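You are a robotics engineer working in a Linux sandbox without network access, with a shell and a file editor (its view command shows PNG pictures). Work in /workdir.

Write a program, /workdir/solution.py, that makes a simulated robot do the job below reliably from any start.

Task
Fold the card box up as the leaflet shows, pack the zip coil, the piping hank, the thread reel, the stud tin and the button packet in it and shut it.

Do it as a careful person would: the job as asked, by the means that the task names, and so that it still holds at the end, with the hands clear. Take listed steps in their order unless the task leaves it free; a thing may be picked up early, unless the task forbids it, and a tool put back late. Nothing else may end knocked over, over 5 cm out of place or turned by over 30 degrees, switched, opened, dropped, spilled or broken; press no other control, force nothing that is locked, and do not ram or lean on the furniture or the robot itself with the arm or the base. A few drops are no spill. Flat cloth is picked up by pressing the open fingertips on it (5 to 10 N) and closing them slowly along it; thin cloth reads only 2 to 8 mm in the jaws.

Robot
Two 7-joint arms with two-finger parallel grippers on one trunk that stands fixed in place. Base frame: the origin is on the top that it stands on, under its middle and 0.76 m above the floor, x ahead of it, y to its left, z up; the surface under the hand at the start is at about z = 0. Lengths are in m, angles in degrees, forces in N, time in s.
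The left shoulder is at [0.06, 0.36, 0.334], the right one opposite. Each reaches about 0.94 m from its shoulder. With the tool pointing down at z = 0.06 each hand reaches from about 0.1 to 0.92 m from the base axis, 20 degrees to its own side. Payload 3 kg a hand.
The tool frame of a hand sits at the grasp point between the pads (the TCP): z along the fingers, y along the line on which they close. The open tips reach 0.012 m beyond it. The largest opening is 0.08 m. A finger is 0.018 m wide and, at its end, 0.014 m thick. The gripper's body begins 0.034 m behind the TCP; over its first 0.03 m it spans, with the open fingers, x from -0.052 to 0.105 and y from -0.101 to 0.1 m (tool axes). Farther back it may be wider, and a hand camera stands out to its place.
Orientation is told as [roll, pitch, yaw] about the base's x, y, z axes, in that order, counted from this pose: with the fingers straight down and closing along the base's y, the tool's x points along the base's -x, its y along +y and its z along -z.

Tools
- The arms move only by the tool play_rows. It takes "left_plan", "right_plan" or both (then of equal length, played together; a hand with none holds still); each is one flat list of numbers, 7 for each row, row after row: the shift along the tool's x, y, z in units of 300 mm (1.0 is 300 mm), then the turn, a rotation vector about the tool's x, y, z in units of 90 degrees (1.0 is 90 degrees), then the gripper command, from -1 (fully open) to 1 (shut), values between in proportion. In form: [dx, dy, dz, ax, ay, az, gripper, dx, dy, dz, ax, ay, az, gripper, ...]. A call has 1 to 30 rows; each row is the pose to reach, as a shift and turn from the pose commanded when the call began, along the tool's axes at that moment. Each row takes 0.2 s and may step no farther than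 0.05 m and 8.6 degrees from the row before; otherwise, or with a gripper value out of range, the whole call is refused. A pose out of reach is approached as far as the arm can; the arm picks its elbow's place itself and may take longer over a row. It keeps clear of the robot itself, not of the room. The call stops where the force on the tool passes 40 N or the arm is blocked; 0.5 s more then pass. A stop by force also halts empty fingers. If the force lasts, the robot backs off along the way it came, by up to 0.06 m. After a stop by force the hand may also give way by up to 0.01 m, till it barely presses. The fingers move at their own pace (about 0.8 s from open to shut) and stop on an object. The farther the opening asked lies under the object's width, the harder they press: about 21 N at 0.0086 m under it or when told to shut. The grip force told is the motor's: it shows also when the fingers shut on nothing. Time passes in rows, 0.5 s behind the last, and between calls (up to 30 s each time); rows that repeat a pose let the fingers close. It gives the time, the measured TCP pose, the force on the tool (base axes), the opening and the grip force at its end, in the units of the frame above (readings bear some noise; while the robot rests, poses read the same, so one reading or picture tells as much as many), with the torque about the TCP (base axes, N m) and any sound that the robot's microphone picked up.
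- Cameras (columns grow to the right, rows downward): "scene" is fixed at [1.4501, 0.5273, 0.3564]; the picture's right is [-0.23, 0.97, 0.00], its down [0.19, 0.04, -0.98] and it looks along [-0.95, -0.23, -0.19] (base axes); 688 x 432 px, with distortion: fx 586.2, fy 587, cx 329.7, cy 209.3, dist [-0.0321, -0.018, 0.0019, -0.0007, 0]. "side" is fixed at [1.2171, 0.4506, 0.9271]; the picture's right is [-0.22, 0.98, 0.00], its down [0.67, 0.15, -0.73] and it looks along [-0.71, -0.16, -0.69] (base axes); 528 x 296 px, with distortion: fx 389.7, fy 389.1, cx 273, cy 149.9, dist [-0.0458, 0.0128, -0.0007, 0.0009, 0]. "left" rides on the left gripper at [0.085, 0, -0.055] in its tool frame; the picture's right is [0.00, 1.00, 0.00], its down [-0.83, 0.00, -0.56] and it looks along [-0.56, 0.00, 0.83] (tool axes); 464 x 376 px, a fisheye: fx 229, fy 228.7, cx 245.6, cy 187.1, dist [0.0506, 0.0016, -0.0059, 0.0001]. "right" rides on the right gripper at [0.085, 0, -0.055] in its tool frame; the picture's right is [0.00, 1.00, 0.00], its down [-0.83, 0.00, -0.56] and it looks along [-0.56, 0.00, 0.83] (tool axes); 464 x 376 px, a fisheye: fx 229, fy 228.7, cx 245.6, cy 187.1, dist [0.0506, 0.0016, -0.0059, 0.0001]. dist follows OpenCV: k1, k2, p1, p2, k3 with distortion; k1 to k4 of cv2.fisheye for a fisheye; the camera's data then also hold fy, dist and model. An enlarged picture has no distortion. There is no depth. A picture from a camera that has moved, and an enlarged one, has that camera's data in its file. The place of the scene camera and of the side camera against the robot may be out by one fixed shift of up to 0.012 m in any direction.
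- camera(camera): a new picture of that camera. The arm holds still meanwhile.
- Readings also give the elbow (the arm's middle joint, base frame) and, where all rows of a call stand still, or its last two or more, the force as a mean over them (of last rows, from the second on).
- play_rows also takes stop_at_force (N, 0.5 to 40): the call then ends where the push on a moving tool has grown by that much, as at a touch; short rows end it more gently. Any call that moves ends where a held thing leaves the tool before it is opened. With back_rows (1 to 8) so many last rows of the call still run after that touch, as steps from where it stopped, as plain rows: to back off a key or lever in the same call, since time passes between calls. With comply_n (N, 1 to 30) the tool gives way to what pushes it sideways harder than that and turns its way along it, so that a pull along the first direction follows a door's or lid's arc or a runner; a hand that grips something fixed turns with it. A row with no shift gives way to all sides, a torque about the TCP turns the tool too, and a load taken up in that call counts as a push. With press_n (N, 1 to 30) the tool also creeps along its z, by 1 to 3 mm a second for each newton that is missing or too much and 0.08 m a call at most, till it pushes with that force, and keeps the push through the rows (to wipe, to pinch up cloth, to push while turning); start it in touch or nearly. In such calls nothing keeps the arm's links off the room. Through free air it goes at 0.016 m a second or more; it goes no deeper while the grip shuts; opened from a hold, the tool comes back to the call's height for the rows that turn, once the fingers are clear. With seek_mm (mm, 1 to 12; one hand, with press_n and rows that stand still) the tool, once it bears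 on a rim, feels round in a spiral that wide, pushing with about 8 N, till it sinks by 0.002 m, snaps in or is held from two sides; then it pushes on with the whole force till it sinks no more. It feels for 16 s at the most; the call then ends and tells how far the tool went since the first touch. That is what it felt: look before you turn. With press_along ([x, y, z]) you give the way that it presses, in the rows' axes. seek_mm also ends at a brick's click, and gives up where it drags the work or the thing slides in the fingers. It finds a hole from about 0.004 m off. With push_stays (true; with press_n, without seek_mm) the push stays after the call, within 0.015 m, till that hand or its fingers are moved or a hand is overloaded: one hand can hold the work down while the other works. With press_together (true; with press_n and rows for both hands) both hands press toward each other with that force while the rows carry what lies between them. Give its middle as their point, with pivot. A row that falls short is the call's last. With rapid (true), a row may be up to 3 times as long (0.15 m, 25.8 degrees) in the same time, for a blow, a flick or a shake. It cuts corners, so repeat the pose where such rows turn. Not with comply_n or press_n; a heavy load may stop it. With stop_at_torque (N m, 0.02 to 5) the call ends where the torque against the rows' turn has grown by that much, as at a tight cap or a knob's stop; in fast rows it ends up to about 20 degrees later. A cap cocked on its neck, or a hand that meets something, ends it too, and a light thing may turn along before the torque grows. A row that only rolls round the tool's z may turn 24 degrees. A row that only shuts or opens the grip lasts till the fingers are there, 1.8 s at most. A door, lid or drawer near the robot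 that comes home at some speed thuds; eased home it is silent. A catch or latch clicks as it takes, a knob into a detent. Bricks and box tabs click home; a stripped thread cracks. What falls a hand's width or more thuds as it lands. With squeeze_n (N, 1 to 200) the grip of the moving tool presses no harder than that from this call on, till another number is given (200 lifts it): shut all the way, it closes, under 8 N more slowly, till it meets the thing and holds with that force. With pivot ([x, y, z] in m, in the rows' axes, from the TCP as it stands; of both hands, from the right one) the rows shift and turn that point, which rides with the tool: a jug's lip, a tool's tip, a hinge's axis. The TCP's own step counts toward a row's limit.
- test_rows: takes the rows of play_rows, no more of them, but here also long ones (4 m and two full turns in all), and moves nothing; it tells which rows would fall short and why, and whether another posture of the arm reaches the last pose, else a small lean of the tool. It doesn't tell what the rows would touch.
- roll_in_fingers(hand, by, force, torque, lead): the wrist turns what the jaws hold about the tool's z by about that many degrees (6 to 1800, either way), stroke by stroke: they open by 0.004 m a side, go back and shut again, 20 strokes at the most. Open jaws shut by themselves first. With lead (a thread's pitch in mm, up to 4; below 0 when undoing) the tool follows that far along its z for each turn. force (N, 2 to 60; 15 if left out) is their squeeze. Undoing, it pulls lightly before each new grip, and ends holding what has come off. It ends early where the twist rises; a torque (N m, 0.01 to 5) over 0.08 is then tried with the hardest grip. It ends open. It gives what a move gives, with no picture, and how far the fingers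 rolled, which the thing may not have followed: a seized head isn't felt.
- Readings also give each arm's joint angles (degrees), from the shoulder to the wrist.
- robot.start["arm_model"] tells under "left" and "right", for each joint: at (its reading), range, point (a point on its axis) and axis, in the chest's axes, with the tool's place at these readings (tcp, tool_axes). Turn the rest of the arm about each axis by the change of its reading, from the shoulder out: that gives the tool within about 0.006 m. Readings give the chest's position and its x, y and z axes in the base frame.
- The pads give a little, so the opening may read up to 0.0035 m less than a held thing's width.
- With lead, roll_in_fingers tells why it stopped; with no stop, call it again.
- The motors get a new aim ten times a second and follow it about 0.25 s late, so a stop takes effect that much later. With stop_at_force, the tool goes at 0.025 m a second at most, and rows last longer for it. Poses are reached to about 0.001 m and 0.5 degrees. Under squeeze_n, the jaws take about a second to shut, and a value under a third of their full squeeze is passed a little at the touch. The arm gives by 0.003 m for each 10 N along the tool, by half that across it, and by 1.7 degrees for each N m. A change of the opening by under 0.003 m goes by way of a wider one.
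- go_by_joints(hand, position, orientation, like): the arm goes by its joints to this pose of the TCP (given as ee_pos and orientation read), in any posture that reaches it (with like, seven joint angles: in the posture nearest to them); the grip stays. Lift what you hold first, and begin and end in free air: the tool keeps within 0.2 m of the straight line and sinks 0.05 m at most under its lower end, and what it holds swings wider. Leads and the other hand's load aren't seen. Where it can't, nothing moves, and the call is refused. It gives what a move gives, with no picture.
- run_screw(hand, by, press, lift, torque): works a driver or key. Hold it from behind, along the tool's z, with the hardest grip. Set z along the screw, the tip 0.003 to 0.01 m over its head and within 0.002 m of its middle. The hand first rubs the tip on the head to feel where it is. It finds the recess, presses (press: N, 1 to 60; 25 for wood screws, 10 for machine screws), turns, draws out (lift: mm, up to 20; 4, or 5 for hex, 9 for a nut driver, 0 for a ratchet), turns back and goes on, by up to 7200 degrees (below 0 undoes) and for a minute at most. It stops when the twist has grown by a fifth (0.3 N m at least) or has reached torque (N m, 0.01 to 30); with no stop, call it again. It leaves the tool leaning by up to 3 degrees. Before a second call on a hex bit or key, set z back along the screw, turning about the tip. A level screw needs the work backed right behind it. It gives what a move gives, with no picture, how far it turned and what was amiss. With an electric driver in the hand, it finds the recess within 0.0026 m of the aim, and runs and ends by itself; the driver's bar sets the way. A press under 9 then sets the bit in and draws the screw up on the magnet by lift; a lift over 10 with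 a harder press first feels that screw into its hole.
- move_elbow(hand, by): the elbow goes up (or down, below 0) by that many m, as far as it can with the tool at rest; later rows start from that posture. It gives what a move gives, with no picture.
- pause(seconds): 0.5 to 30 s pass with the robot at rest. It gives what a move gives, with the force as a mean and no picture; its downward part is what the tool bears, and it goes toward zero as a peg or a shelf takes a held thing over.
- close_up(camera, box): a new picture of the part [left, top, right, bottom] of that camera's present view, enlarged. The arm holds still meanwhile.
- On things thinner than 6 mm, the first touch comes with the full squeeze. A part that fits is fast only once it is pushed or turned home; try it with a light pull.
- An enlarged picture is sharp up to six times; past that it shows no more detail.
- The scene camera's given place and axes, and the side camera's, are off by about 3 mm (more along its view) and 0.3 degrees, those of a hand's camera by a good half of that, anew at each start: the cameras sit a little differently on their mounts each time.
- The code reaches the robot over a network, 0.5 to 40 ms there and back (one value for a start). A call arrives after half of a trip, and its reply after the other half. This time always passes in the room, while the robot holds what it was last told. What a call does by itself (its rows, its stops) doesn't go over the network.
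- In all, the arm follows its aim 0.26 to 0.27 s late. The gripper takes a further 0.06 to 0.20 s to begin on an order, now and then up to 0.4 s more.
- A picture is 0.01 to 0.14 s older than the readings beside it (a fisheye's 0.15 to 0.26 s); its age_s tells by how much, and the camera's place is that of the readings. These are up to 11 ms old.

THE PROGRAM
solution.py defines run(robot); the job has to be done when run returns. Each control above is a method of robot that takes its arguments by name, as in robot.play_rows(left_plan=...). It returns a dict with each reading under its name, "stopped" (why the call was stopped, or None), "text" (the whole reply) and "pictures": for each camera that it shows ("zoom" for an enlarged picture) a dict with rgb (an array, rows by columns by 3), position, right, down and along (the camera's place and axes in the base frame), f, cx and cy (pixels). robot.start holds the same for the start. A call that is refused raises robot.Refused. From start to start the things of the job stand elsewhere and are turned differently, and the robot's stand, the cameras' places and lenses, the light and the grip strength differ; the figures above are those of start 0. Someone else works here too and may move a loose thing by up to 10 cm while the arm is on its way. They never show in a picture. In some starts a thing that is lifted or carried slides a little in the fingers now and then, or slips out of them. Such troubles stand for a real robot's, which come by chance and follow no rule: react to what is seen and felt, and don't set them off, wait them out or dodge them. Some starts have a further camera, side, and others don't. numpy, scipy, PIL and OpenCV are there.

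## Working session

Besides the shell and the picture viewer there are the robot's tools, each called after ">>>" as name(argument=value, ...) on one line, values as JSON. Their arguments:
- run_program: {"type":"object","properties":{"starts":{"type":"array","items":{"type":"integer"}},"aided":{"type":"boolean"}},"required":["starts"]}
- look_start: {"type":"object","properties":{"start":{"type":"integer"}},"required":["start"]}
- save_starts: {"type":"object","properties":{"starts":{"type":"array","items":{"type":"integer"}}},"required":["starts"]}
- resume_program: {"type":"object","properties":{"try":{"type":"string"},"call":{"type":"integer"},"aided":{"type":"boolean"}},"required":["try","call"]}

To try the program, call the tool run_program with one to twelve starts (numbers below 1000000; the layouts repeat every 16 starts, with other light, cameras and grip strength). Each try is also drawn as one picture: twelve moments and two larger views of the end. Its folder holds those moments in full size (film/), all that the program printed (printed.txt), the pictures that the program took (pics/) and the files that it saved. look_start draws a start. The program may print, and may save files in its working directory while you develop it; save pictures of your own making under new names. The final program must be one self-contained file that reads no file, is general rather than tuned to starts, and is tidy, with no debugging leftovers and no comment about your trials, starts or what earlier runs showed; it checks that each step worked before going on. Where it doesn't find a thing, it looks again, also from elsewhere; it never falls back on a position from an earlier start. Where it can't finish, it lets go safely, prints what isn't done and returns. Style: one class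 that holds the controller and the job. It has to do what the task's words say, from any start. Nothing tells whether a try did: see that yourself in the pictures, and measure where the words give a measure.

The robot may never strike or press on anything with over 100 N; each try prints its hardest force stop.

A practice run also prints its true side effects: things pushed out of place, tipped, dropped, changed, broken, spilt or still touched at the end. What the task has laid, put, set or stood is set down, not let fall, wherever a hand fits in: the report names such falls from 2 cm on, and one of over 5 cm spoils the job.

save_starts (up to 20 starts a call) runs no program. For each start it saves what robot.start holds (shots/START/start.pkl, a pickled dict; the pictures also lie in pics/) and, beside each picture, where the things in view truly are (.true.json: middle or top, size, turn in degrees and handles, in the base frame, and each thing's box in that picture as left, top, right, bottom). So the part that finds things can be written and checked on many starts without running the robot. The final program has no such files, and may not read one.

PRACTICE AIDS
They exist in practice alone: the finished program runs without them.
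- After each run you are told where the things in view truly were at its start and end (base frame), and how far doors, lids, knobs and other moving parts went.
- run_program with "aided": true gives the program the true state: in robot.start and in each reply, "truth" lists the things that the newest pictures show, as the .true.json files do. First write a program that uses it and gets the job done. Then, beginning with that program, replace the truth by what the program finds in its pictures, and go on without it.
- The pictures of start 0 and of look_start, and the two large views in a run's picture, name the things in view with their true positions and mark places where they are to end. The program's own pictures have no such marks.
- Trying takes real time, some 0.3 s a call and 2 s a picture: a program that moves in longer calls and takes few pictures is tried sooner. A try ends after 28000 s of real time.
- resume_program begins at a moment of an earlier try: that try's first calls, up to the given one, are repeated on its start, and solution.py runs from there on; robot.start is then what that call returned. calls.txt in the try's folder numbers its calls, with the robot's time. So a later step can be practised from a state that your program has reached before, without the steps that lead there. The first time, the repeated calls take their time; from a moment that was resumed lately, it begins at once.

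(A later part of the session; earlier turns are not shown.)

```bash
cd /workdir; cat src/2_card.py
```

```text
# -------------------------------------------------------------------------------------------------------------- card

def rectangle(x0, x1, y0, y1):
    return [(x0, y0), (x1, y0), (x1, y1), (x0, y1)]


def blank():
    """The panels of the flat blank, in mm: parent, a point of the crease, the way out from it, outline."""
    panels = {"floor": (None, (0, 0), (1, 0), rectangle(-86.5, 86.5, -101.5, 101.5)),
              "front wall": ("floor", (86.5, 0), (1, 0), rectangle(86.5, 139.5, -103, 103)),
              "wall top": ("front wall", (139.5, 0), (1, 0), rectangle(139.5, 146.5, -99, 99)),
              "inner wall": ("wall top", (146.5, 0), (1, 0), rectangle(146.5, 197.5, -98, 98)),
              "back wall": ("floor", (-86.5, 0), (-1, 0), rectangle(-139.5, -86.5, -103, 103)),
              "lid": ("back wall", (-139.5, 0), (-1, 0), rectangle(-304, -139.5, -96, 96)),
              "tuck": ("lid", (-302.5, 0), (-1, 0), [(-302.5, -93), (-302.5, 93), (-353, 82), (-353, -82)])}
    for side, s in (("left", -1), ("right", 1)):
        panels[f"{side} side"] = ("floor", (0, 101.5 * s), (0, s), rectangle(-83.5, 83.5, 101.5 * s, 154.5 * s))
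        panels[f"{side} wing"] = ("lid", (-238, 96 * s), (0, s),
                                  [(-146, 96 * s), (-299, 96 * s), (-281, 143.5 * s), (-195, 143.5 * s)])
        for end, e in (("front", 1), ("back", -1)):
            outline = [(83.5, 104.5), (143, 104.5), (143, 143), (124, 153), (83.5, 153)]
            panels[f"{side} {end} ear"] = (f"{side} side", (83.5 * e, 128.7 * s), (e, 0), [(x * e, y * s) for x, y in outline])
    return {name: (parent, np.r_[point, 1.5] / 1000, np.r_[way, 0.0], np.array(outline) / 1000)
            for name, (parent, point, way, outline) in panels.items()}


PANELS = blank()
SIDES = ("left side", "right side")
CARD = 0.003
WALL = 0.053
BOUNDS = {name: (np.r_[outline.min(0), 0], np.r_[outline.max(0), CARD]) for name, (*_, outline) in PANELS.items()}
# The front wall is raised by the edge of a panel farther out: the second crease and that panel.
CHAINS = {"front wall": ("wall top", "inner wall")}
SLOT_X, SLOT_SPAN = 0.0808, 0.074
EARS = ("left front ear", "right front ear", "left back ear", "right back ear")
# The folds in their order: how far the hand takes each, how the card then comes to rest, and the least that will do.
# The tuck is left springy, since it is its pressure on the inner wall that keeps the lid shut.
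FOLDS = ([(name, 176, {name: 88}, 72) for name in SIDES] + [(name, 150, {name: 76}, 60) for name in EARS[:2]]
         + [(name, 125, {name: 90}, 83) for name in EARS[2:]]
         + [("front wall", 115, {"front wall": 44, "wall top": 13, "inner wall": 0}, 30),
            ("inner wall", 180, dict.fromkeys(("front wall", "wall top", "inner wall", *SIDES, *EARS[:2]), 90), 80),
            ("tuck", 118, {"tuck": 60}, 50), ("left wing", 182, {"left wing": 90}, 85), ("right wing", 182, {"right wing": 90}, 85),
            ("back wall", 74, {"back wall": 24}, 18)])
OVERFOLD, SPRUNG, LEAST = ({fold[0]: fold[i] for fold in FOLDS} for i in (1, 2, 3))


def panel_frames(angles):
    """Rotation and shift of every panel in the box's frame."""
    frames = {}
    for name, (parent, point, way, _) in PANELS.items():
        if parent is None:
            frames[name] = np.eye(3), np.zeros(3)
        else:
            fold, (rotation, shift) = turn((way[1], -way[0], 0), angles.get(name, 0)), frames[parent]
            frames[name] = rotation @ fold, shift + rotation @ (point - fold @ point)
    return frames


def raised_blocks(angles):
    return {name: (rotation, shift, *BOUNDS[name]) for name, (rotation, shift) in panel_frames(angles).items()
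            if rotation[2, 2] < 0.995}


def crease(name, angles):
    """A point of a panel's crease, the crease's axis, and the way out and the normal that the panel has unfolded."""
    parent, point, way, _ = PANELS[name]
    rotation, shift = panel_frames(angles)[parent]
    return shift + rotation @ point, rotation @ cross(way, Z), rotation @ way, rotation @ Z


def reach_of(name):
    """How far the edge by which a panel is raised lies from its crease."""
    _, point, way, _ = PANELS[name]
    return ((PANELS[CHAINS.get(name, (name,))[-1]][3] - point[:2]) @ way[:2]).max()


def card_rim(angles):
    """Points along the edges of all panels."""
    points = []
    for name, (rotation, shift) in panel_frames(angles).items():
        outline = np.c_[PANELS[name][3], np.full(len(PANELS[name][3]), CARD / 2)]
        for a, b in zip(outline, np.roll(outline, -1, 0)):
            points.append(shift + np.linspace(a, b, int(norm(b - a) / 0.028) + 1, endpoint=False) @ rotation.T)
    return np.vstack(points)


def hand_room(points, rotation, width, blocks, touched=()):
    """Clearance of the hand from the table and from raised panels; the fingers may meet those in `touched`."""
    cloud = np.vstack([BODY, finger_points(width)]) @ rotation.T
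    body = np.arange(len(cloud)) < len(BODY)
    room = points[..., 2] + cloud[body, 2].min() - 0.004
    for name, (frame, shift, low, high) in blocks.items():
        top = shift[2] + np.maximum(frame[2] * low, frame[2] * high).sum()
        near = (cloud[:, 2] + points[..., 2].min() < top + 0.012) & (body | (name not in touched))
        if near.any():
            room = np.minimum(room, block_distance(points[..., None, :] + cloud[near], (frame, shift, low, high)).min(-1))
    return room


def first_touch(cloud, way, name, angles):
    """How far the points go along a way till they meet a panel (NaN if they pass it)."""
    (rotation, shift), (low, high) = panel_frames(angles)[name], BOUNDS[name]
    local, way = (cloud - shift) @ rotation, way @ rotation
    way = np.where(np.abs(way) < 1e-9, 1e-9, way)
    a, b = (low - local) / way, (high - local) / way
    enter, leave = np.minimum(a, b).max(1), np.maximum(a, b).min(1)
    return enter[enter <= leave].min() if (enter <= leave).any() else np.nan


# ------------------------------------------------------------------------------------------------ how folds are made

def option(poses, merit, **details):
    """One way for a hand to do a step: it comes down on the first of the poses, passes through the others and rises."""
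    first, last = ([(above(point), rotation)] for point, rotation in (poses[0], poses[-1]))
    return dict(poses=first + poses + last * (len(poses) > 1), merit=merit, **details)


def bundle(options, width=0.0):
    return dict(options=options, width=width, merit=np.array([o["merit"] for o in options]),
                points=np.array([[p for p, _ in o["poses"]] for o in options]),
                rotations=np.array([[r for _, r in o["poses"]] for o in options]))


def hold_options(spots, states, yaws=range(0, 360, 45)):
    """Shut fingers pressing the card on the table at one of the spots (x, y, merit), clear of the card in all states.

    A side that stands loose may be leaned outwards a little.
    """
    blocks = [raised_blocks({**state, **{side: 70 for side in SIDES if 70 < state[side] == states[0][side] and states[0]["front wall"] < 80}})
              for state in states]
    options = []
    for rotation, lean in leanings(yaws, (-35, -20, 0, 20, 35), (0, -14, 14) if "tuck" in blocks[0] else (0,)):
        points = np.array([(x, y, CARD) for x, y, _ in spots]) - lowest_point(SHUT_FINGERS @ rotation.T)
        rooms = np.min([hand_room(points, rotation, 0, b) for b in blocks], 0)
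        merits = np.minimum(hand_room(points, rotation, 0, raised_blocks(states[0])) - 0.002, 0) + np.minimum(rooms, 0.01) - 0.0002 * lean
        options += [option([(point, rotation)], spot[2] + merit) for point, room, merit, spot in zip(points, rooms, merits, spots) if room > 0.004]
    return bundle(options)


def clamp_options(states, spots):
    """Jaws that pinch a side wall at one of the spots (x, y, merit) and lean out of the way of the lid."""
    options, blocks = [], [raised_blocks(state) for state in states]
    for (x, y, merit), flip, lean in itertools.product(spots, (1, -1), (0, 15, 30, 42, 54)):
        pose = np.array([x, y, 0.043]), turn(Y, lean) @ pointing_down(flip * Y)
        room = min(hand_room(pose[0] + np.outer((-0.005, 0, 0.005), Y), pose[1], 0.01, b, (SIDES[y > 0],)).min() for b in blocks)
        if room > 0.003:
            options.append(option([pose], merit + min(room, 0.01), pinch=True))
    return bundle(options, 0.03)


def flap_state(angles, name, angle):
    if name in CHAINS:
        return {**angles, CHAINS[name][1]: 0, name: min(angle, 90), CHAINS[name][0]: max(angle - 90, 0)}
    return {**angles, name: angle}


def edge_height(name, angle):
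    a = np.radians(angle)
    return CARD / 2 + reach_of(name) * np.sin(a) - CARD / 2 * np.cos(a)


def flap_pose(angles, name, style, angle):
    """The pose of the shut hand when it has pushed a flap up by its edge, and then over, to that angle."""
    point, axis, out, _ = crease(name, angles)
    lean = style["lean"] * np.interp(angle, [45, 110], [0, 1])
    rotation, along = turn(axis, -lean) @ style["upright"], style["along"]
    cloud = SHUT_FINGERS @ rotation.T
    sole = cloud[SHUT_FINGERS[:, 2] > TIP - 0.0001]
    lead = lowest_point(sole[sole @ out < (sole @ out).min() + 0.001])
    foot, length, a = (point + axis * along) * [1, 1, 0], reach_of(name), np.radians(angle)
    state, panel = flap_state(angles, name, angle), CHAINS.get(name, (name,))[-1]
    if name in CHAINS and angle > 90:
        radial, normal = Z * np.sin(a) + out * np.cos(a), out * np.sin(a) - Z * np.cos(a)
        return foot + Z * (WALL + CARD / 2) + radial * (length - WALL - 0.014) + normal * 0.002 - lead, rotation
    deepest = 0.016 if name in CHAINS else 0.009
    bite = np.interp(angle, [33, 55], [min(edge_height(name, angles[name]) - 0.0005, deepest), deepest])
    height = min(edge_height(name, min(angle, 90)) - bite, length - 0.0125)
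    lever = length - np.interp(angle, [135, 165], [0.011, 0.011 if name in SIDES else 0.018 + 0.0008 * lean])
    pressed = CARD / 2 + lever * np.sin(a)
    if angle > 90:
        height = min(height, pressed)
    if angle <= 120:
        start = foot + out * (length + 0.05) + Z * height - lead
        return start - out * first_touch(start + cloud - Z * 0.0005, -out, panel, state), rotation
    start = foot + out * lever * np.cos(a) * min(1, height / pressed) + Z * 0.1 - lead
    return start - Z * first_touch(start + cloud, -Z, panel, state), rotation


def flap_job(angles, name):
    """Raising a flat flap: one pair of bundles for each point of its edge, the holder in line with it."""
    (point, axis, out, _), goal = crease(name, angles), OVERFOLD[name]
    alongs, backs, asides = {"side": ((-0.055, 0, 0.055), (0.1, 0.135, 0.168), (0,)),
                             "wall": ((-0.055, 0, 0.055), (0.125, 0.145, 0.16), (-0.02, 0, 0.02)),
                             "tuck": ((-0.05, 0, 0.05), (0.125, 0.145), (-0.035, 0, 0.035)),
                             "wing": ((0,), (0.1, 0.13, 0.16), (-0.015, 0, 0.015))}[name.split()[-1]]
    keys = (45, 90, (90 + goal) / 2)[:2 + (name in CHAINS)]
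    keys = [angles[name]] + [key for key in keys if key > angles[name] + 5] + [goal]
    states = [flap_state(angles, name, key) for key in keys]
    blocks = [raised_blocks(state) for state in states]
    touched = [other for other in PANELS if name in (other, PANELS[other][0])] + list(CHAINS.get(name, ())) + ["tuck"]
    rotations = [(turn(out, lean) @ pointing_down(flip * axis), -0.0002 * abs(lean))
                 for flip in (1, -1) for lean in (-15, -8, 0, 8, 15)]
    if name not in CHAINS:
        rotations += [(turn(out, lean) @ pointing_down(flip * out), -0.0002 * abs(lean) - 0.008)
                      for flip in (1, -1) for lean in (-40, -30, -15, 0, 15, 30, 40)]
    pairs = []
    for along in alongs:
        options = []
        for (upright, merit), lean in itertools.product(rotations, (0, 15, 32) if name in CHAINS else (0,) if name in SIDES else (0, 15)):
            style = dict(upright=upright, along=along, lean=lean)
            poses = [flap_pose(angles, name, style, key) for key in keys]
            poses[0] = poses[0][0] + out * 0.006, poses[0][1]
            if np.isfinite([p for p, _ in poses]).all():
                room = min(hand_room(*pose, 0, b, touched) for pose, b in zip(poses, blocks))
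                if room > 0.002:
                    options.append(option(poses + poses[-3:-2], merit + min(room, 0.01), style=style))
        held = [(*(point + axis * (along + aside) - out * back)[:2], -0.2 * abs(aside) - 0.05 * back) for back in backs for aside in asides]
        pairs.append((bundle(options), hold_options(held, states)))
    return dict(pairs=pairs, states=states + [flap_state(angles, name, angle) for angle in (20, 70) if angle > angles[name]],
                yaws=(50, 999) if PANELS[name][0] == "lid" else (-999, 999))


def ear_state(angles, name, angle, side_angle=85):
    return {**angles, name: angle, PANELS[name][0]: side_angle}


def ear_pose(angles, name, style, angle, side_angle=85):
    """The pose of the hand that pinches an ear by its top edge and so also holds its side nearly upright."""
    side, point, way, _ = PANELS[name]
    (rotation, shift), up = panel_frames(ear_state(angles, name, angle, side_angle))[name], PANELS[side][2]
    axes = np.stack([cross(style["flip"] * Z, -up), style["flip"] * Z, -up], 1) @ turn(Y, style["lean"])
    return shift + rotation @ (point + 0.044 * way + 0.017 * up), rotation @ axes


def crimp_pose(name, style, ahead, inward):
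    """The pose of jaws that straddle a side wall, so far ahead of a back ear's crease and so far inside the wall."""
    side, point, *_ = PANELS[name]
    return np.array([point[0] + ahead, 0, 0.042]) + PANELS[side][2] * (0.1015 - inward), ear_pose({}, name, style, 0, 90)[1]


def ear_job(angles, name):
    keys = np.linspace(min(angles[name], 80), OVERFOLD[name], 5)
    states = [ear_state(angles, name, key) for key in keys]
    blocks = [raised_blocks(state) for state in states]
    options = []
    for flip, lean in itertools.product((1, -1), (-14, 0, 14)):
        style = dict(flip=flip, lean=lean)
        poses = [ear_pose(angles, name, style, key) for key in keys]
        if name in EARS[2:]:
            poses += [poses[2], crimp_pose(name, style, -0.04, 0.015), crimp_pose(name, style, 0.033, 0)]
        if min(hand_room(*pose, CARD, b, (name, PANELS[name][0])) for pose, b in zip(poses, blocks + blocks[2:])) > 0.002:
            options.append(option(poses + poses[-2 if name in EARS[2:] else -3:][:1], -0.0005 * abs(lean), style=style))
    hinge = crease(name, angles)[0][:2]
    flat = [x for x, panel in ((-0.22, "lid"), (-0.17, "lid"), (-0.115, "back wall"), (-0.05, "floor"), (0, "floor"), (0.05, "floor"),
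                               (0.115, "front wall"), (0.17, "inner wall")) if panel not in blocks[0]]
    spots = [(x, y, 0) for x in flat for y in (-0.07, 0, 0.07) if 0.16 < norm(hinge - (x, y)) < 0.32]
    return dict(pairs=[(bundle(options, 0.05), hold_options(spots, states[::4], range(0, 360, 60)))], states=states[::2])


def jaw_pose(upright, along, x, z, width, tilt=0):
    """The pose of a hand across the front wall whose pad nearer the lid has its lower edge at (x, z); lengths in mm."""
    lean = turn(Y, -tilt)
    return (np.array([x, along, z]) + lean[:, 0] * width / 2) / 1000 + lean[:, 2] * TIP, lean @ upright


def squeeze_pose(upright, along, width, tilt):
    """The pose of jaws whose outer pad backs the front wall. Tilted, they draw the inner wall upwards as they close."""
    c, s = np.cos(np.radians(tilt)), np.sin(np.radians(tilt))
    return jaw_pose(upright, along, 88 - width * c + 17.5 * s, 42 - width * s - 17.5 * c, width, tilt)


def roll_path(angles):
    """The way (x, z, opening) of the jaw that raises the front wall and takes the inner wall over the ears and down.

    It first presses close to the creases, so that the wall top's gives way before the inner wall's does.
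    """
    over = [(76, 57, 64), (74, 55, 64), (54, 56, 64), (52, 45, 56), (52, 42, 39), (54, 30, 37), (58, 21, 33)]
    wall, top, inner = (angles[name] for name in ("front wall", "wall top", "inner wall"))
    if wall > 80 and top + inner > 135:
        return [(50, 66, 56), (50, 45, 50)] + over[-2:]
    walls, bends = np.radians(np.linspace(wall, 90, 6)), np.radians([0, top, top + inner])
    if top + inner < 35:
        x, z = 86.5 + np.cos(walls[:, None] + bends) @ (53, 7, 51) + 14.5, np.sin(walls[:, None] + bends) @ (53, 7, 51) - 17
        rise = [(x[0] + 12, z[0], 64), *zip(x, z, [64] * 6), (94, 78, 64), (87, 74, 64), (81, 68, 64)]
    else:
        a = np.c_[walls, walls + np.radians(min(top + 0.7 * inner, 95))]
        x, z = 86.5 + np.cos(a) @ (53, 20) + 14.5, 1.5 + np.sin(a) @ (53, 20) + 1.5
        rise = [(x[0] + 12, z[0] + 10, 64), *zip(x, z, [64] * 6)][:-1]
    return rise + over


def roll_job(angles):
    path, options = roll_path(angles), []
    for flip, along in itertools.product((1, -1), (-20, 0, 20)):
        upright = pointing_down(flip * X)
        poses = [jaw_pose(upright, along, *path[i]) for i in (0, len(path) // 3, -4)]
        poses += [squeeze_pose(upright, along, 41, 22), jaw_pose(upright, along, 83.5, 10, 0)]
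        options.append(option(poses, -abs(along) * 0.0001, along=along))
    state = flap_state(angles, "front wall", 180)
    spots = [(x, y, 0.05 * x - 0.1 * abs(y)) for x in (-0.23, -0.17, -0.115) for y in (-0.06, 0, 0.06)]
    return dict(pairs=[(bundle(options, 0.064), hold_options(spots, [state]))], states=[state], pressed=(0.09,))


def lift_pose(angles, wing, style, angle):
    """The pose of the hand that lifts the lid by a wing, which may turn in its jaws."""
    rotation, shift = panel_frames({**angles, "back wall": angle, "lid": 0, wing: 90})[wing]
    lean = np.interp(angle, [0, OVERFOLD["back wall"]], style["leans"])
    return shift + rotation @ (PANELS[wing][1] + 0.042 * PANELS[wing][2] - 0.035 * X), turn(Y, lean) @ pointing_down(style["flip"] * Y)


def lift_job(angles):
    """Raising the back wall with the lid; the holder stands on the side of the wing that is lifted if it can."""
    keys = np.linspace(angles["back wall"], OVERFOLD["back wall"], 4)
    states = [{**angles, "back wall": key} for key in keys]
    pairs = []
    for wing, y in (("left wing", -0.1015), ("right wing", 0.1015)):
        options = []
        for flip, leans in itertools.product((1, -1), itertools.product((-25, -10, 5), (19, 26))):
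            style = dict(flip=flip, leans=leans)
            poses = [lift_pose(angles, wing, style, key) for key in keys]
            if min(hand_room(*pose, CARD, raised_blocks(state), (wing,)) for pose, state in zip(poses, states)) > 0.002:
                options.append(option(poses + poses[1:2], -0.0001 * leans[0], style=style, wing=wing))
        spots = [(x, y, -0.1 * x) for x in (-0.025, -0.005, 0.015)] + [(x, -y, -0.1 * x - 0.006) for x in (-0.025, -0.005)]
        pairs.append((bundle(options, 0.04), clamp_options(states, spots)))
    return {"pairs": pairs, "states": states, "moves with the lid": True}


def fold_job(angles, name):
    special = {"inner wall": roll_job, "back wall": lift_job}
    return special[name](angles) if name in special else (ear_job if name in EARS else flap_job)(angles, name)


def lid_spot(wall, lid, tilt, radius, ahead, up):
    """Where (x, z, tilt) the open hand is when its point so far ahead of the rear pad and up meets the lid at a radius."""
    rotation, shift = panel_frames({"back wall": wall, "lid": lid})["lid"]
    x, _, z = 1000 * shift + rotation @ (-139.5 - radius, 0, 0) - turn(Y, -tilt) @ (ahead, 0, up)
    return x, max(z, 6), tilt


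def hook_spot(lid, x=-89.5, z=44):
    """Where the open hand is whose rear finger backs the back wall while its front finger keeps the lid at an angle."""
    a = np.radians(lid)
    return x, z, 90 - lid + np.degrees(np.arcsin((1.5 + (54.5 - z) * np.sin(a) + (x + 86.5) * np.cos(a)) / 80))


def lid_slope(angles):
    """The angle at which the lid's edge stands, seen from the crease of the back wall."""
    a = np.radians([angles["back wall"], angles["back wall"] + angles["lid"]])
    return np.degrees(np.arctan2(np.sin(a) @ (53, 165), np.cos(a) @ (53, 165)))


def raising_path(angles):
    """The end of the hand's body raises lid and back wall; the front finger breaks the lid's crease and slides up the lid."""
    path = []
    for wall in np.linspace(np.clip(lid_slope(angles) - 8, 18, 74), 90, 19):
        tilt = np.clip(1.1 * (wall - 21), 0, 43)
        radius, up = (165.5, 66) if wall + tilt < 90 else (np.interp(wall + tilt, [90, 133], [146, 128]), 47)
        path.append(lid_spot(wall, 0, tilt, radius, 140, up))
    return [(path[0][0] - 12, *path[0][1:])] + path + [lid_spot(90, lid, 43, 62, 94.5, 0) for lid in (6, 12, 18)] + [hook_spot(48)]


# The other hand first keeps the box from sliding, then pushes the tuck's edge over the inner wall with the end of its body.
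BRACING = [(126, 14, 0), (112.5, 14, 0)]
TUCKING = [(182, 45, 0)] + [(122.7 + 50.5 * np.sin(a), max(62.6 + 50.5 * np.cos(a), 13.2), 0) for a in np.radians(np.linspace(113, 168, 8))]


def shut_pose(style, x, z, tilt):
    return jaw_pose(*style, x, z, 80, tilt)


def shut_job(angles):
    pairs, path = [], raising_path(angles)
    for along in (0, -35, 35):
        styles = [(pointing_down(flip * X), along) for flip in (1, -1)]
        pair = []
        for spots in ([path[i] for i in (0, 6, 11, 19, -1)] + [hook_spot(65), hook_spot(76)], [BRACING[1], TUCKING[-1], TUCKING[0]]):
            poses = [[shut_pose(style, *spot) for spot in spots] for style in styles]
            pair.append(bundle([dict(poses=[(above(p[0][0], 0.175 if spots[0][0] < 0 else 0.115), p[0][1])] + p, style=style,
                                     merit=-0.0001 * abs(along)) for p, style in zip(poses, styles)], 0.08))
        pairs.append(pair)
    states = [angles] + [{**angles, "back wall": wall, "lid": lid} for wall, lid in ((55, 0), (90, 0), (90, 16), (90, 32), (90, 48))]
    return {"pairs": pairs, "states": states, "pressed": (-0.06, 0.07), "moves with the lid": True}


# What is packed, in order: its width between the jaws, its other side (None if it is round), its height, its spot in the box.
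GOODS = {"thread reel": (0.038, None, 0.028, (-0.001, 0.012)),
         "piping hank": (0.052, 0.066, 0.024, (-0.037, -0.043)),
         "button packet": (0.055, 0.040, 0.024, (-0.048, 0.041)),
         "zip coil": (0.050, None, 0.026, (0.041, -0.043)),
         "stud tin": (0.050, None, 0.022, (0.041, 0.043))}
GRIP_HEIGHT = 0.024


def pack_job(angles, name, packed):
    """Setting a thing down in the box. Only the left hand reaches all of the tray; near its own foot it has to lean."""
    width, length, height, spot = GOODS[name]
    options, blocks = [], raised_blocks(angles)
    for other in packed:
        half = np.array([GOODS[other][1] or GOODS[other][0], GOODS[other][0], 0]) / 2
        blocks[other] = np.eye(3), np.r_[GOODS[other][3], CARD], -half, half + Z * GOODS[other][2]
    foot = np.array([(x * (length or 0.8 * width) / 2, y * width / 2, -GRIP_HEIGHT) for x in (1, -1) for y in (1, -1)])
    for flip, pitch, roll in itertools.product((1, -1), (0, -14, 14), (0, -10, 10, -19, 19)):
        tilt = turn(X, roll) @ turn(Y, pitch)
        rotation, point = tilt @ pointing_down(flip * Y), np.r_[spot, CARD] - tilt[2] @ foot[(foot @ tilt[2]).argmin()] * Z
        point[:2] += tilt[:2, 2] * (GRIP_HEIGHT - height / 2)
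        rooms = [hand_room(point + Z * rise, rotation, width + 0.009, blocks, packed) for rise in (0, 0.003, 0.045, 0.09)]
        if min(rooms[1:]) > 0.002:
            options.append(option([(point + Z * 0.003 * (rooms[0] < 0.002), rotation)], -0.0008 * np.hypot(pitch, roll)))
    return dict(pairs=[(bundle(options, 0.06), None)], states=[angles], hands=("left",), yaws=(-115, 115))


def grip_options(angles):
    """Grips by which the box can be slid: across the two slots while it is flat, then on a wall."""
    grips, firm = [], angles["inner wall"] > 80
    if max(angles["left side"], angles["right side"]) < 55:
        for rotation, lean in leanings((0, 180), (-42, -33, 33, 42)):
            point = np.array([SLOT_X, 0, CARD]) - lowest_point(finger_points(0.079, 0.003) @ rotation.T)
            grips.append(dict(pose=(point, rotation), merit=0, panels=("floor",), width=0.079))
    for name in [side for side in SIDES if angles[side] >= 55] + ["front wall"] * firm:
        point, axis, out, _ = crease(name, angles)
        inwards, panels = turn(axis, 0 if firm else 2.5), (name,) if name in SIDES else (name, *CHAINS[name], *EARS[:2])
        point = point + inwards @ Z * (0.047 if firm else 0.042) - out * 0.0035 * (name in CHAINS)
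        for along, flip, lean in itertools.product((-0.04, 0, 0.04), (1, -1), (-30, -15, 0, 15, 30)):
            grips.append(dict(pose=(point + axis * along - Z * 0.0001 * firm * abs(lean), inwards @ turn(out, lean) @ pointing_down(flip * out)),
                              merit=-0.0002 * abs(lean), panels=panels, width=0.04))
    blocks = raised_blocks(angles)
    return [g for g in grips if hand_room(*g["pose"], g["width"], blocks, g["panels"]) > 0.002]
```

```bash
cd /workdir; sed -n 1,290p src/4_motion.py
```

```text
# -------------------------------------------------------------------------------------------------------- controller

LATTICE = np.stack(np.meshgrid(np.arange(0.12, 0.47, 0.015), np.arange(0.07, 0.54, 0.015), np.arange(-186, 241, 6),
                               indexing="ij"), -1)


class BoxPacker:
    """The controller and the job. A stopped move raises InterruptedError, a step that can't be done RuntimeError."""

    def __init__(self, robot):
        self.robot = robot
        self.readings = dict(robot.start)
        self.aim = {hand: self.pose(hand) for hand in HANDS}
        self.opening = {hand: min(self.readings[f"{hand}_grip_width"], 0.08) for hand in HANDS}
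        self.taken = {hand: self.joints(hand) for hand in HANDS}
        self.random = np.random.default_rng(0)
        self.busy, self.gripping, self.shunned, self.heard = [], {}, [], ""
        self.place, self.locked, self.rolls = None, False, 0
        self.angles = dict.fromkeys(PANELS, 0.0)
        self.leaflet = self.leaflet_foot = self.tray = self.table_edge = None

    # ------------------------------------------------------------------------------------------ readings and moves

    def call(self, control, **arguments):
        reply = getattr(self.robot, control)(**arguments)
        self.readings.update(reply)
        self.heard += "".join(line for line in reply["text"].splitlines() if line.startswith("heard"))
        return reply

    def pose(self, hand):
        rotation = Rotation.from_euler("xyz", self.readings[f"{hand}_orientation"], degrees=True).as_matrix() @ DOWN
        return np.array(self.readings[f"{hand}_ee_pos"]), rotation

    def joints(self, hand):
        return np.radians(SIGNS[hand] * self.readings[f"{hand}_joint angles"] + OFFSETS)

    def force(self, hand):
        return np.array(self.readings[f"{hand}_force"])

    def on_table(self, point, rotation=np.eye(3)):
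        """A pose given in the box's frame, in the base frame."""
        frame, origin = place_frame(self.place)
        return origin + frame @ point, frame @ rotation

    def play(self, hand, rows, **options):
        """Plays rows of (point, rotation, opening). Card may slip from the jaws unheeded unless they have taken it."""
        while rows:
            part, (origin, axes) = rows[:30], self.aim[hand]
            plan = [np.r_[axes.T @ (p - origin) / 0.3, Rotation.from_matrix(axes.T @ r).as_rotvec() / (np.pi / 2), 1 - w / 0.04]
                    for p, r, w in part]
            reply = self.call("play_rows", **{f"{hand}_plan": np.concatenate(plan).tolist()}, **options)
            stop = reply["stopped"] or ("out of reach" if "out of reach" in reply["text"] else "")
            self.aim[hand], self.opening[hand], rows = part[-1][:2], part[-1][2], rows[30:]
            if stop:
                self.aim.update({h: self.pose(h) for h in HANDS if h == hand or "force" in stop})
                self.shunned += [(hand, self.taken[hand])] * (stop == "out of reach")
                slip = re.search(r"row (\d+).*left the tool", stop)
                if not slip or hand in self.gripping:
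                    raise InterruptedError(stop)
                rows = part[max(int(slip[1]) - 2, 0):] + rows

    def move(self, hand, *stops, step=0.04, **options):
        """Goes straight from stop to stop; each is a point or a dict of `point`, `rotation`, `opening`, `step`."""
        (point, rotation), opening, rows = self.aim[hand], self.opening[hand], []
        for stop in stops:
            stop = stop if isinstance(stop, dict) else dict(point=stop)
            goal, facing, opening = stop.get("point", point), stop.get("rotation", rotation), stop.get("opening", opening)
            spin = Rotation.from_matrix(rotation.T @ facing).as_rotvec()
            count = max(1, int(np.ceil(max(norm(goal - point) / stop.get("step", step), np.degrees(norm(spin)) / 8))))
            rows += [(point + (goal - point) * k, rotation @ Rotation.from_rotvec(spin * k).as_matrix(), opening)
                     for k in np.arange(1, count + 1) / count]
            point, rotation = goal, facing
        self.play(hand, rows, **options)

    def grip(self, hand, opening, rows=4, **options):
        self.play(hand, [(*self.aim[hand], opening)] * rows, **options)

    def push(self, hand, way, newtons, step, ease=False):
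        """Creeps along a way until the hand pushes with that force, or back if it may ease; tells whether it does."""
        for _ in range(6):
            missing = newtons + self.force(hand) @ way
            if ease and missing < -3:
                self.move(hand, self.aim[hand][0] + way * missing / 4000, step=step)
                return True
            if missing < 1.5 + 0.04 * newtons:
                return True
            self.move(hand, self.aim[hand][0] + way * np.clip(missing / 3000, 0.001, 0.0035), step=step)
        return False

    def take(self, hand, rows=5, squeeze=200):
        """Shuts the jaws and gives the width of what they hold."""
        self.gripping[hand] = 0.08
        self.grip(hand, 0, rows, squeeze_n=squeeze)
        self.gripping[hand] = np.clip(self.readings[f"{hand}_grip_width"] + 0.009, 0.03, 0.08)
        return self.readings[f"{hand}_grip_width"]

    def release(self, hand):
        if hand in self.gripping:
            self.grip(hand, self.gripping[hand], 3, squeeze_n=200)
            del self.gripping[hand]

    def let_go(self):
        """Opens what grips and lifts the hands that are at work, the one that came last first."""
        while self.busy:
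            hand = self.busy.pop()
            for aside in (0, 0, 0.02, 0.04):
                with contextlib.suppress(InterruptedError):
                    self.release(hand)
                    point = self.pose(hand)[0]
                    point += aside * unit((point - FOOT[OTHER[hand]]) * [1, 1, 0])
                    self.move(hand, dict(point=point + Z * 0.003, step=0.004), above(point))
                    break

    # -------------------------------------------------------------------------------------------------- clearances

    def room_for_spheres(self, centres, radii):
        """Clearance of spheres on a forearm or hand from the leaflet, the tray, the robot's pole and its feet."""
        x, y, z = np.moveaxis(centres, -1, 0)
        room = np.minimum(block_distance(centres, self.leaflet) - 0.01, block_distance(centres, self.tray))
        room = np.minimum(room, np.hypot(x + 0.11 * z, y) - np.interp(z, [0.16, 0.17, 0.38, 0.45], [0.075, 0.04, 0.04, 0.065]))
        to_foot = np.sqrt((x - FOOT["left"][0]) ** 2 + (np.abs(y) - FOOT["left"][1]) ** 2 + np.maximum(z - 0.12, 0) ** 2)
        walls = np.minimum(np.minimum(x + 0.21, 0.85 - x), np.minimum(y + 0.53, 0.85 - y))
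        return (np.minimum(np.minimum(room, to_foot - 0.107), walls) - radii).min(-1)

    def room_for_arm(self, hand, spheres, blocks):
        """Clearance of an arm from the room, both shoulders and the tall parts of the box."""
        links = ARM & ~PALM
        room = np.minimum(self.room_for_spheres(spheres[..., ARM, :], RADII[ARM]), (spheres[..., links, 2] - RADII[links]).min(-1) - 0.07)
        room = np.minimum(room, sphere_gap(spheres[..., WRIST, :], RADII[WRIST], spheres[..., SHOULDER, :], RADII[SHOULDER]) + 0.006)
        shoulder = FOOT[OTHER[hand]] + np.outer((0.17, 0.25, 0.333), Z)
        room = np.minimum(room, sphere_gap(spheres[..., ARM, :], RADII[ARM], shoulder, np.full(3, 0.06)))
        for block in blocks:
            room = np.minimum(room, (block_distance(spheres[..., links, :], block) - RADII[links]).min(-1))
        return room

    @staticmethod
    def card_blocks(place, states, least_height=0.0):
        frame, origin = place_frame(place)
        return [(frame @ r, origin + frame @ s, low, high) for state in states for r, s, low, high in raised_blocks(state).values()
                if s[2] + np.maximum(r[2] * low, r[2] * high).sum() > least_height]

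    def overhang(self, places, rim):
        """How far the box's weight lies beyond a safe line inside the table's left edge."""
        s = np.sin(np.radians(places[..., 2]))
        weight = np.maximum(-0.04 * s, -0.08 * s) if rim[:, 0].min() < -0.25 else np.maximum(0.035, -0.07 * s)
        return places[..., 1] + weight + 0.035 - self.table_edge

    def supported(self, job, places):
        """Whether the spots of the box on which a job presses lie on the table."""
        spots = places[..., 1:2] + np.array(job.get("pressed", (0,))) * np.sin(np.radians(places[..., 2:]))
        return (spots < self.table_edge - 0.003).all(-1) | ("pressed" not in job)

    def room_for_box(self, places, rim, leeway=0.0):
        """Clearance of the card's rim at the places. What lies flat passes under the robot's foot and pole."""
        yaw = np.radians(places[..., 2:])
        c, s = np.cos(yaw), np.sin(yaw)
        x, y = places[..., :1] + c * rim[:, 0] - s * rim[:, 1], places[..., 1:2] + s * rim[:, 0] + c * rim[:, 1]
        ground = np.stack([x, y, 0 * x], -1)
        room = np.minimum(block_distance(ground, self.leaflet_foot), block_distance(ground + np.outer(rim[:, 2], Z), self.tray))
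        up = rim[:, 2] > 0.008
        behind, aside = FOOT["left"][0] - x[..., up], y[..., up] - FOOT["left"][1]
        to_foot = np.hypot(behind - np.clip(behind, 0, 0.1), aside + 0.004) - 0.094
        room[..., up] = np.minimum(room[..., up], np.minimum(to_foot, np.hypot(x[..., up], y[..., up]) - 0.055))
        return np.minimum(np.minimum(room, x + 0.22).min(-1), leeway - self.overhang(places, rim))

    # ---------------------------------------------------------------------------------------------------- postures

    def postures(self, hand, options, place, blocks, step=9.0, most=60, avoid=None):
        """Postures that carry a hand through options of a bundle: arrays of clearance, merit, option and joint path."""
        if not options["options"]:
            return None
        frame, origin = place_frame(place)
        points, rotations = origin + options["points"] @ frame.T, frame @ options["rotations"]
        palm = points[..., None, :] + SPHERES[PALM, 1:4] @ np.swapaxes(rotations, -1, -2)
        room = np.minimum(self.room_for_spheres(palm, RADII[PALM]),
                          self.room_for_spheres(tip_spheres(points, rotations, options["width"]), 0.012)).min(1)
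        if avoid is not None:
            pressed = (points[:, -1, 1] < self.table_edge - 0.015) | (options["width"] == 0.08)
            apart = sphere_gap(palm[:, -1, None, None], RADII[PALM], avoid[..., WRIST, :], RADII[WRIST]).min(2).max(1)
            room = np.where(pressed, np.minimum(room, apart), -1)
        wrist = norm(points - 0.207 * rotations[..., 2] - FOOT[hand] - 0.333 * Z).min(1)
        rank = np.minimum(room, 0.018) + options["merit"] + 0.3 * np.minimum(wrist - 0.3, 0)
        chosen = [i for i in np.argsort(-rank) if room[i] > -0.003 and wrist[i] > 0.19][:most]
        if not chosen:
            return None
        joints, index = solve_arm(hand, points[chosen, 0], rotations[chosen, 0], step)
        index, (low, high) = np.array(chosen)[index], LIMITS[hand]
        clear, path = np.minimum(room[index], 0.018), np.zeros((len(index), 0, 7))
        for k in range(points.shape[1]):
            if not len(index):
                return None
            if k:
                joints, miss = follow(hand, joints, points[index, k], rotations[index, k])
                clear = np.where(miss > 0.003, -1, clear)
            slack = np.minimum(joints - low, high - joints)
            slack[:, 3] = np.minimum(2 * slack[:, 3], -0.6 - joints[:, 3])
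            clear = np.minimum(clear, np.minimum(0.15 * (slack.min(1) - 0.06), self.room_for_arm(hand, arm_spheres(hand, joints), blocks)))
            path, good = np.concatenate([path, joints[:, None]], 1), clear > -0.003
            joints, index, clear, path = joints[good], index[good], clear[good], path[good]
        if not len(index):
            return None
        start = path[:, 0]
        merit = (options["merit"][index] - 0.004 * start[:, 2] ** 2 - 0.002 * np.abs(start[:, 4]) - 0.008 * (np.abs(start[:, 1]) < 0.1)
                 - 0.001 * np.abs(start - self.joints(hand)).sum(1) + self.random.normal(0, 0.0005, len(index)))
        for posture in (q for name, q in self.shunned if name == hand):
            clear[np.abs(start - posture).max(1) < 0.2] = -0.002
        return clear, merit, index, path

    def plan_hand(self, hand, work, hold, place, job):
        """The best postures for `hand` to do the work while the other one holds, or keeps away if `hold` is None."""
        other, states = OTHER[hand], job["states"]
        blocks = self.card_blocks(place, states, 0.075)
        found = self.postures(hand, work, place, [] if job.get("moves with the lid") else blocks)
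        if found is None:
            return None
        clear, merit, index, path = found
        best = []
        for i in np.argsort(-clear - merit):
            if len(best) < 10 and all(np.abs(path[i, 0] - path[j, 0]).max() > 0.45 for j in best):
                best.append(i)
        spheres = arm_spheres(hand, path[best])
        if hold is None:
            idle = np.vstack([self.joints(other), PARKED[other]])
            room = np.minimum(self.room_in_passing(other, idle, self.card_blocks(place, states)) + 0.01, 0.018)
            partner = room, np.r_[0.006, 0, 0, 0], None, idle[:, None]
        else:
            partner = self.postures(other, hold, place, blocks, 15.0, 36, spheres)
            if partner is None:
                return None
        partner_spheres, plan = arm_spheres(other, partner[3]), None
        for i, poses in zip(best, spheres):
            both, alive = np.minimum(partner[0], clear[i]), np.arange(len(partner[0]))
            for pose, k in [(pose, -1) for pose in poses[::-1]] + [(poses[k and -1], k) for k in range(partner[3].shape[1] - 1)]:
                alive = alive[both[alive] + merit[i] + partner[1][alive] > (plan["score"] if plan else -0.1)]
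                if len(alive):
                    both[alive] = np.minimum(both[alive], sphere_gap(partner_spheres[alive, k], RADII, pose, RADII))
            score = both[alive] + merit[i] + partner[1][alive] + 5 * np.minimum(both[alive], 0)
            if len(alive) and (plan is None or score.max() > plan["score"]):
                j = alive[score.argmax()]
                plan = dict(score=score.max(), clear=both[j], hand=hand, work=work["options"][index[i]],
                            hold=hold and hold["options"][partner[2][j]], postures={hand: path[i, 0], other: partner[3][j, 0]})
        return plan

    def plan_job(self, job, place):
        if not self.supported(job, place):
            return None
        plans = [self.plan_hand(hand, work, hold, place, job)
                 for work, hold in job["pairs"] for hand in job.get("hands", HANDS)]
        plan = max((p for p in plans if p and p["clear"] > 0), key=lambda p: p["score"], default=None)
        return plan if plan and ("needs" not in job or job["needs"](place)) else None

    def plan_alone(self, options, width=0.0, hands=HANDS, place=None):
        """The best way for one hand to follow one of the options, which are given in the base frame."""
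        place = self.place if place is None else place
        frame, origin = place_frame(place)
        local = [dict(o, poses=[(frame.T @ (p - origin), frame.T @ r) for p, r in o["poses"]]) for o in options]
        return self.plan_job(dict(pairs=[(bundle(local, width), None)], states=[self.angles], hands=hands), place)

    # ------------------------------------------------------------------------------------------------------ travel

    def room_in_passing(self, hand, joints, blocks, other=None):
        spheres, tool = arm_spheres(hand, joints), joint_frames(hand, joints)[:, 7]
        room = self.room_for_arm(hand, spheres, ())
        if other is not None:
            room = np.minimum(room, sphere_gap(spheres, RADII, arm_spheres(OTHER[hand], other), RADII))
        tips = tip_spheres(tool[:, :3, 3], tool[:, :3, :3], self.opening[hand])
        centres, radii = np.concatenate([spheres[:, WRIST], tips], 1), np.r_[RADII[WRIST], np.full(4, 0.016)]
        room = np.minimum(room, np.minimum(self.room_for_spheres(tips, 0.016), (centres[..., 2] - radii).min(-1) - 0.045))
        for block in blocks:
            room = np.minimum(room, (block_distance(centres, block) - radii).min(-1) - 0.01)
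        return room

    def wish(self, hand, joints, target):
        """A posture worth trying next: the hand shifted, the arm parked, or something on the way to the target."""
        kind, noise = self.random.integers(6), self.random.normal(0, 1, 7)
        if kind < 2:
            tool = joint_frames(hand, joints[None])[:, 7]
            joints = follow(hand, joints[None], tool[:, :3, 3] + 0.08 * noise[:3] + 0.1 * kind * Z, tool[:, :3, :3])[0][0]
        elif kind == 2:
            joints = np.r_[PARKED[hand][self.random.integers(len(PARKED[hand]))][:6], (joints[6] + target[6]) / 2]
        else:
            joints = joints + (target - joints) * self.random.uniform(0, 1.2) + 0.2 * (kind - 3) * noise
        return np.clip(joints, LIMITS[hand][0] + 0.1, LIMITS[hand][1] - 0.1)

    def route(self, goal, direct):
        """Pairs of postures that lead to a goal with one arm moving at a time, found by growing a tree from either end."""
        ends, blocks = np.array([[self.joints(hand) for hand in HANDS], goal]), self.card_blocks(self.place, [self.angles])
        rooms = np.array([[self.room_in_passing(HANDS[i], end[i:i + 1], blocks, end[1 - i])[0] for i in (0, 1)] for end in ends])

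        def advance(pair, i, posture):
```

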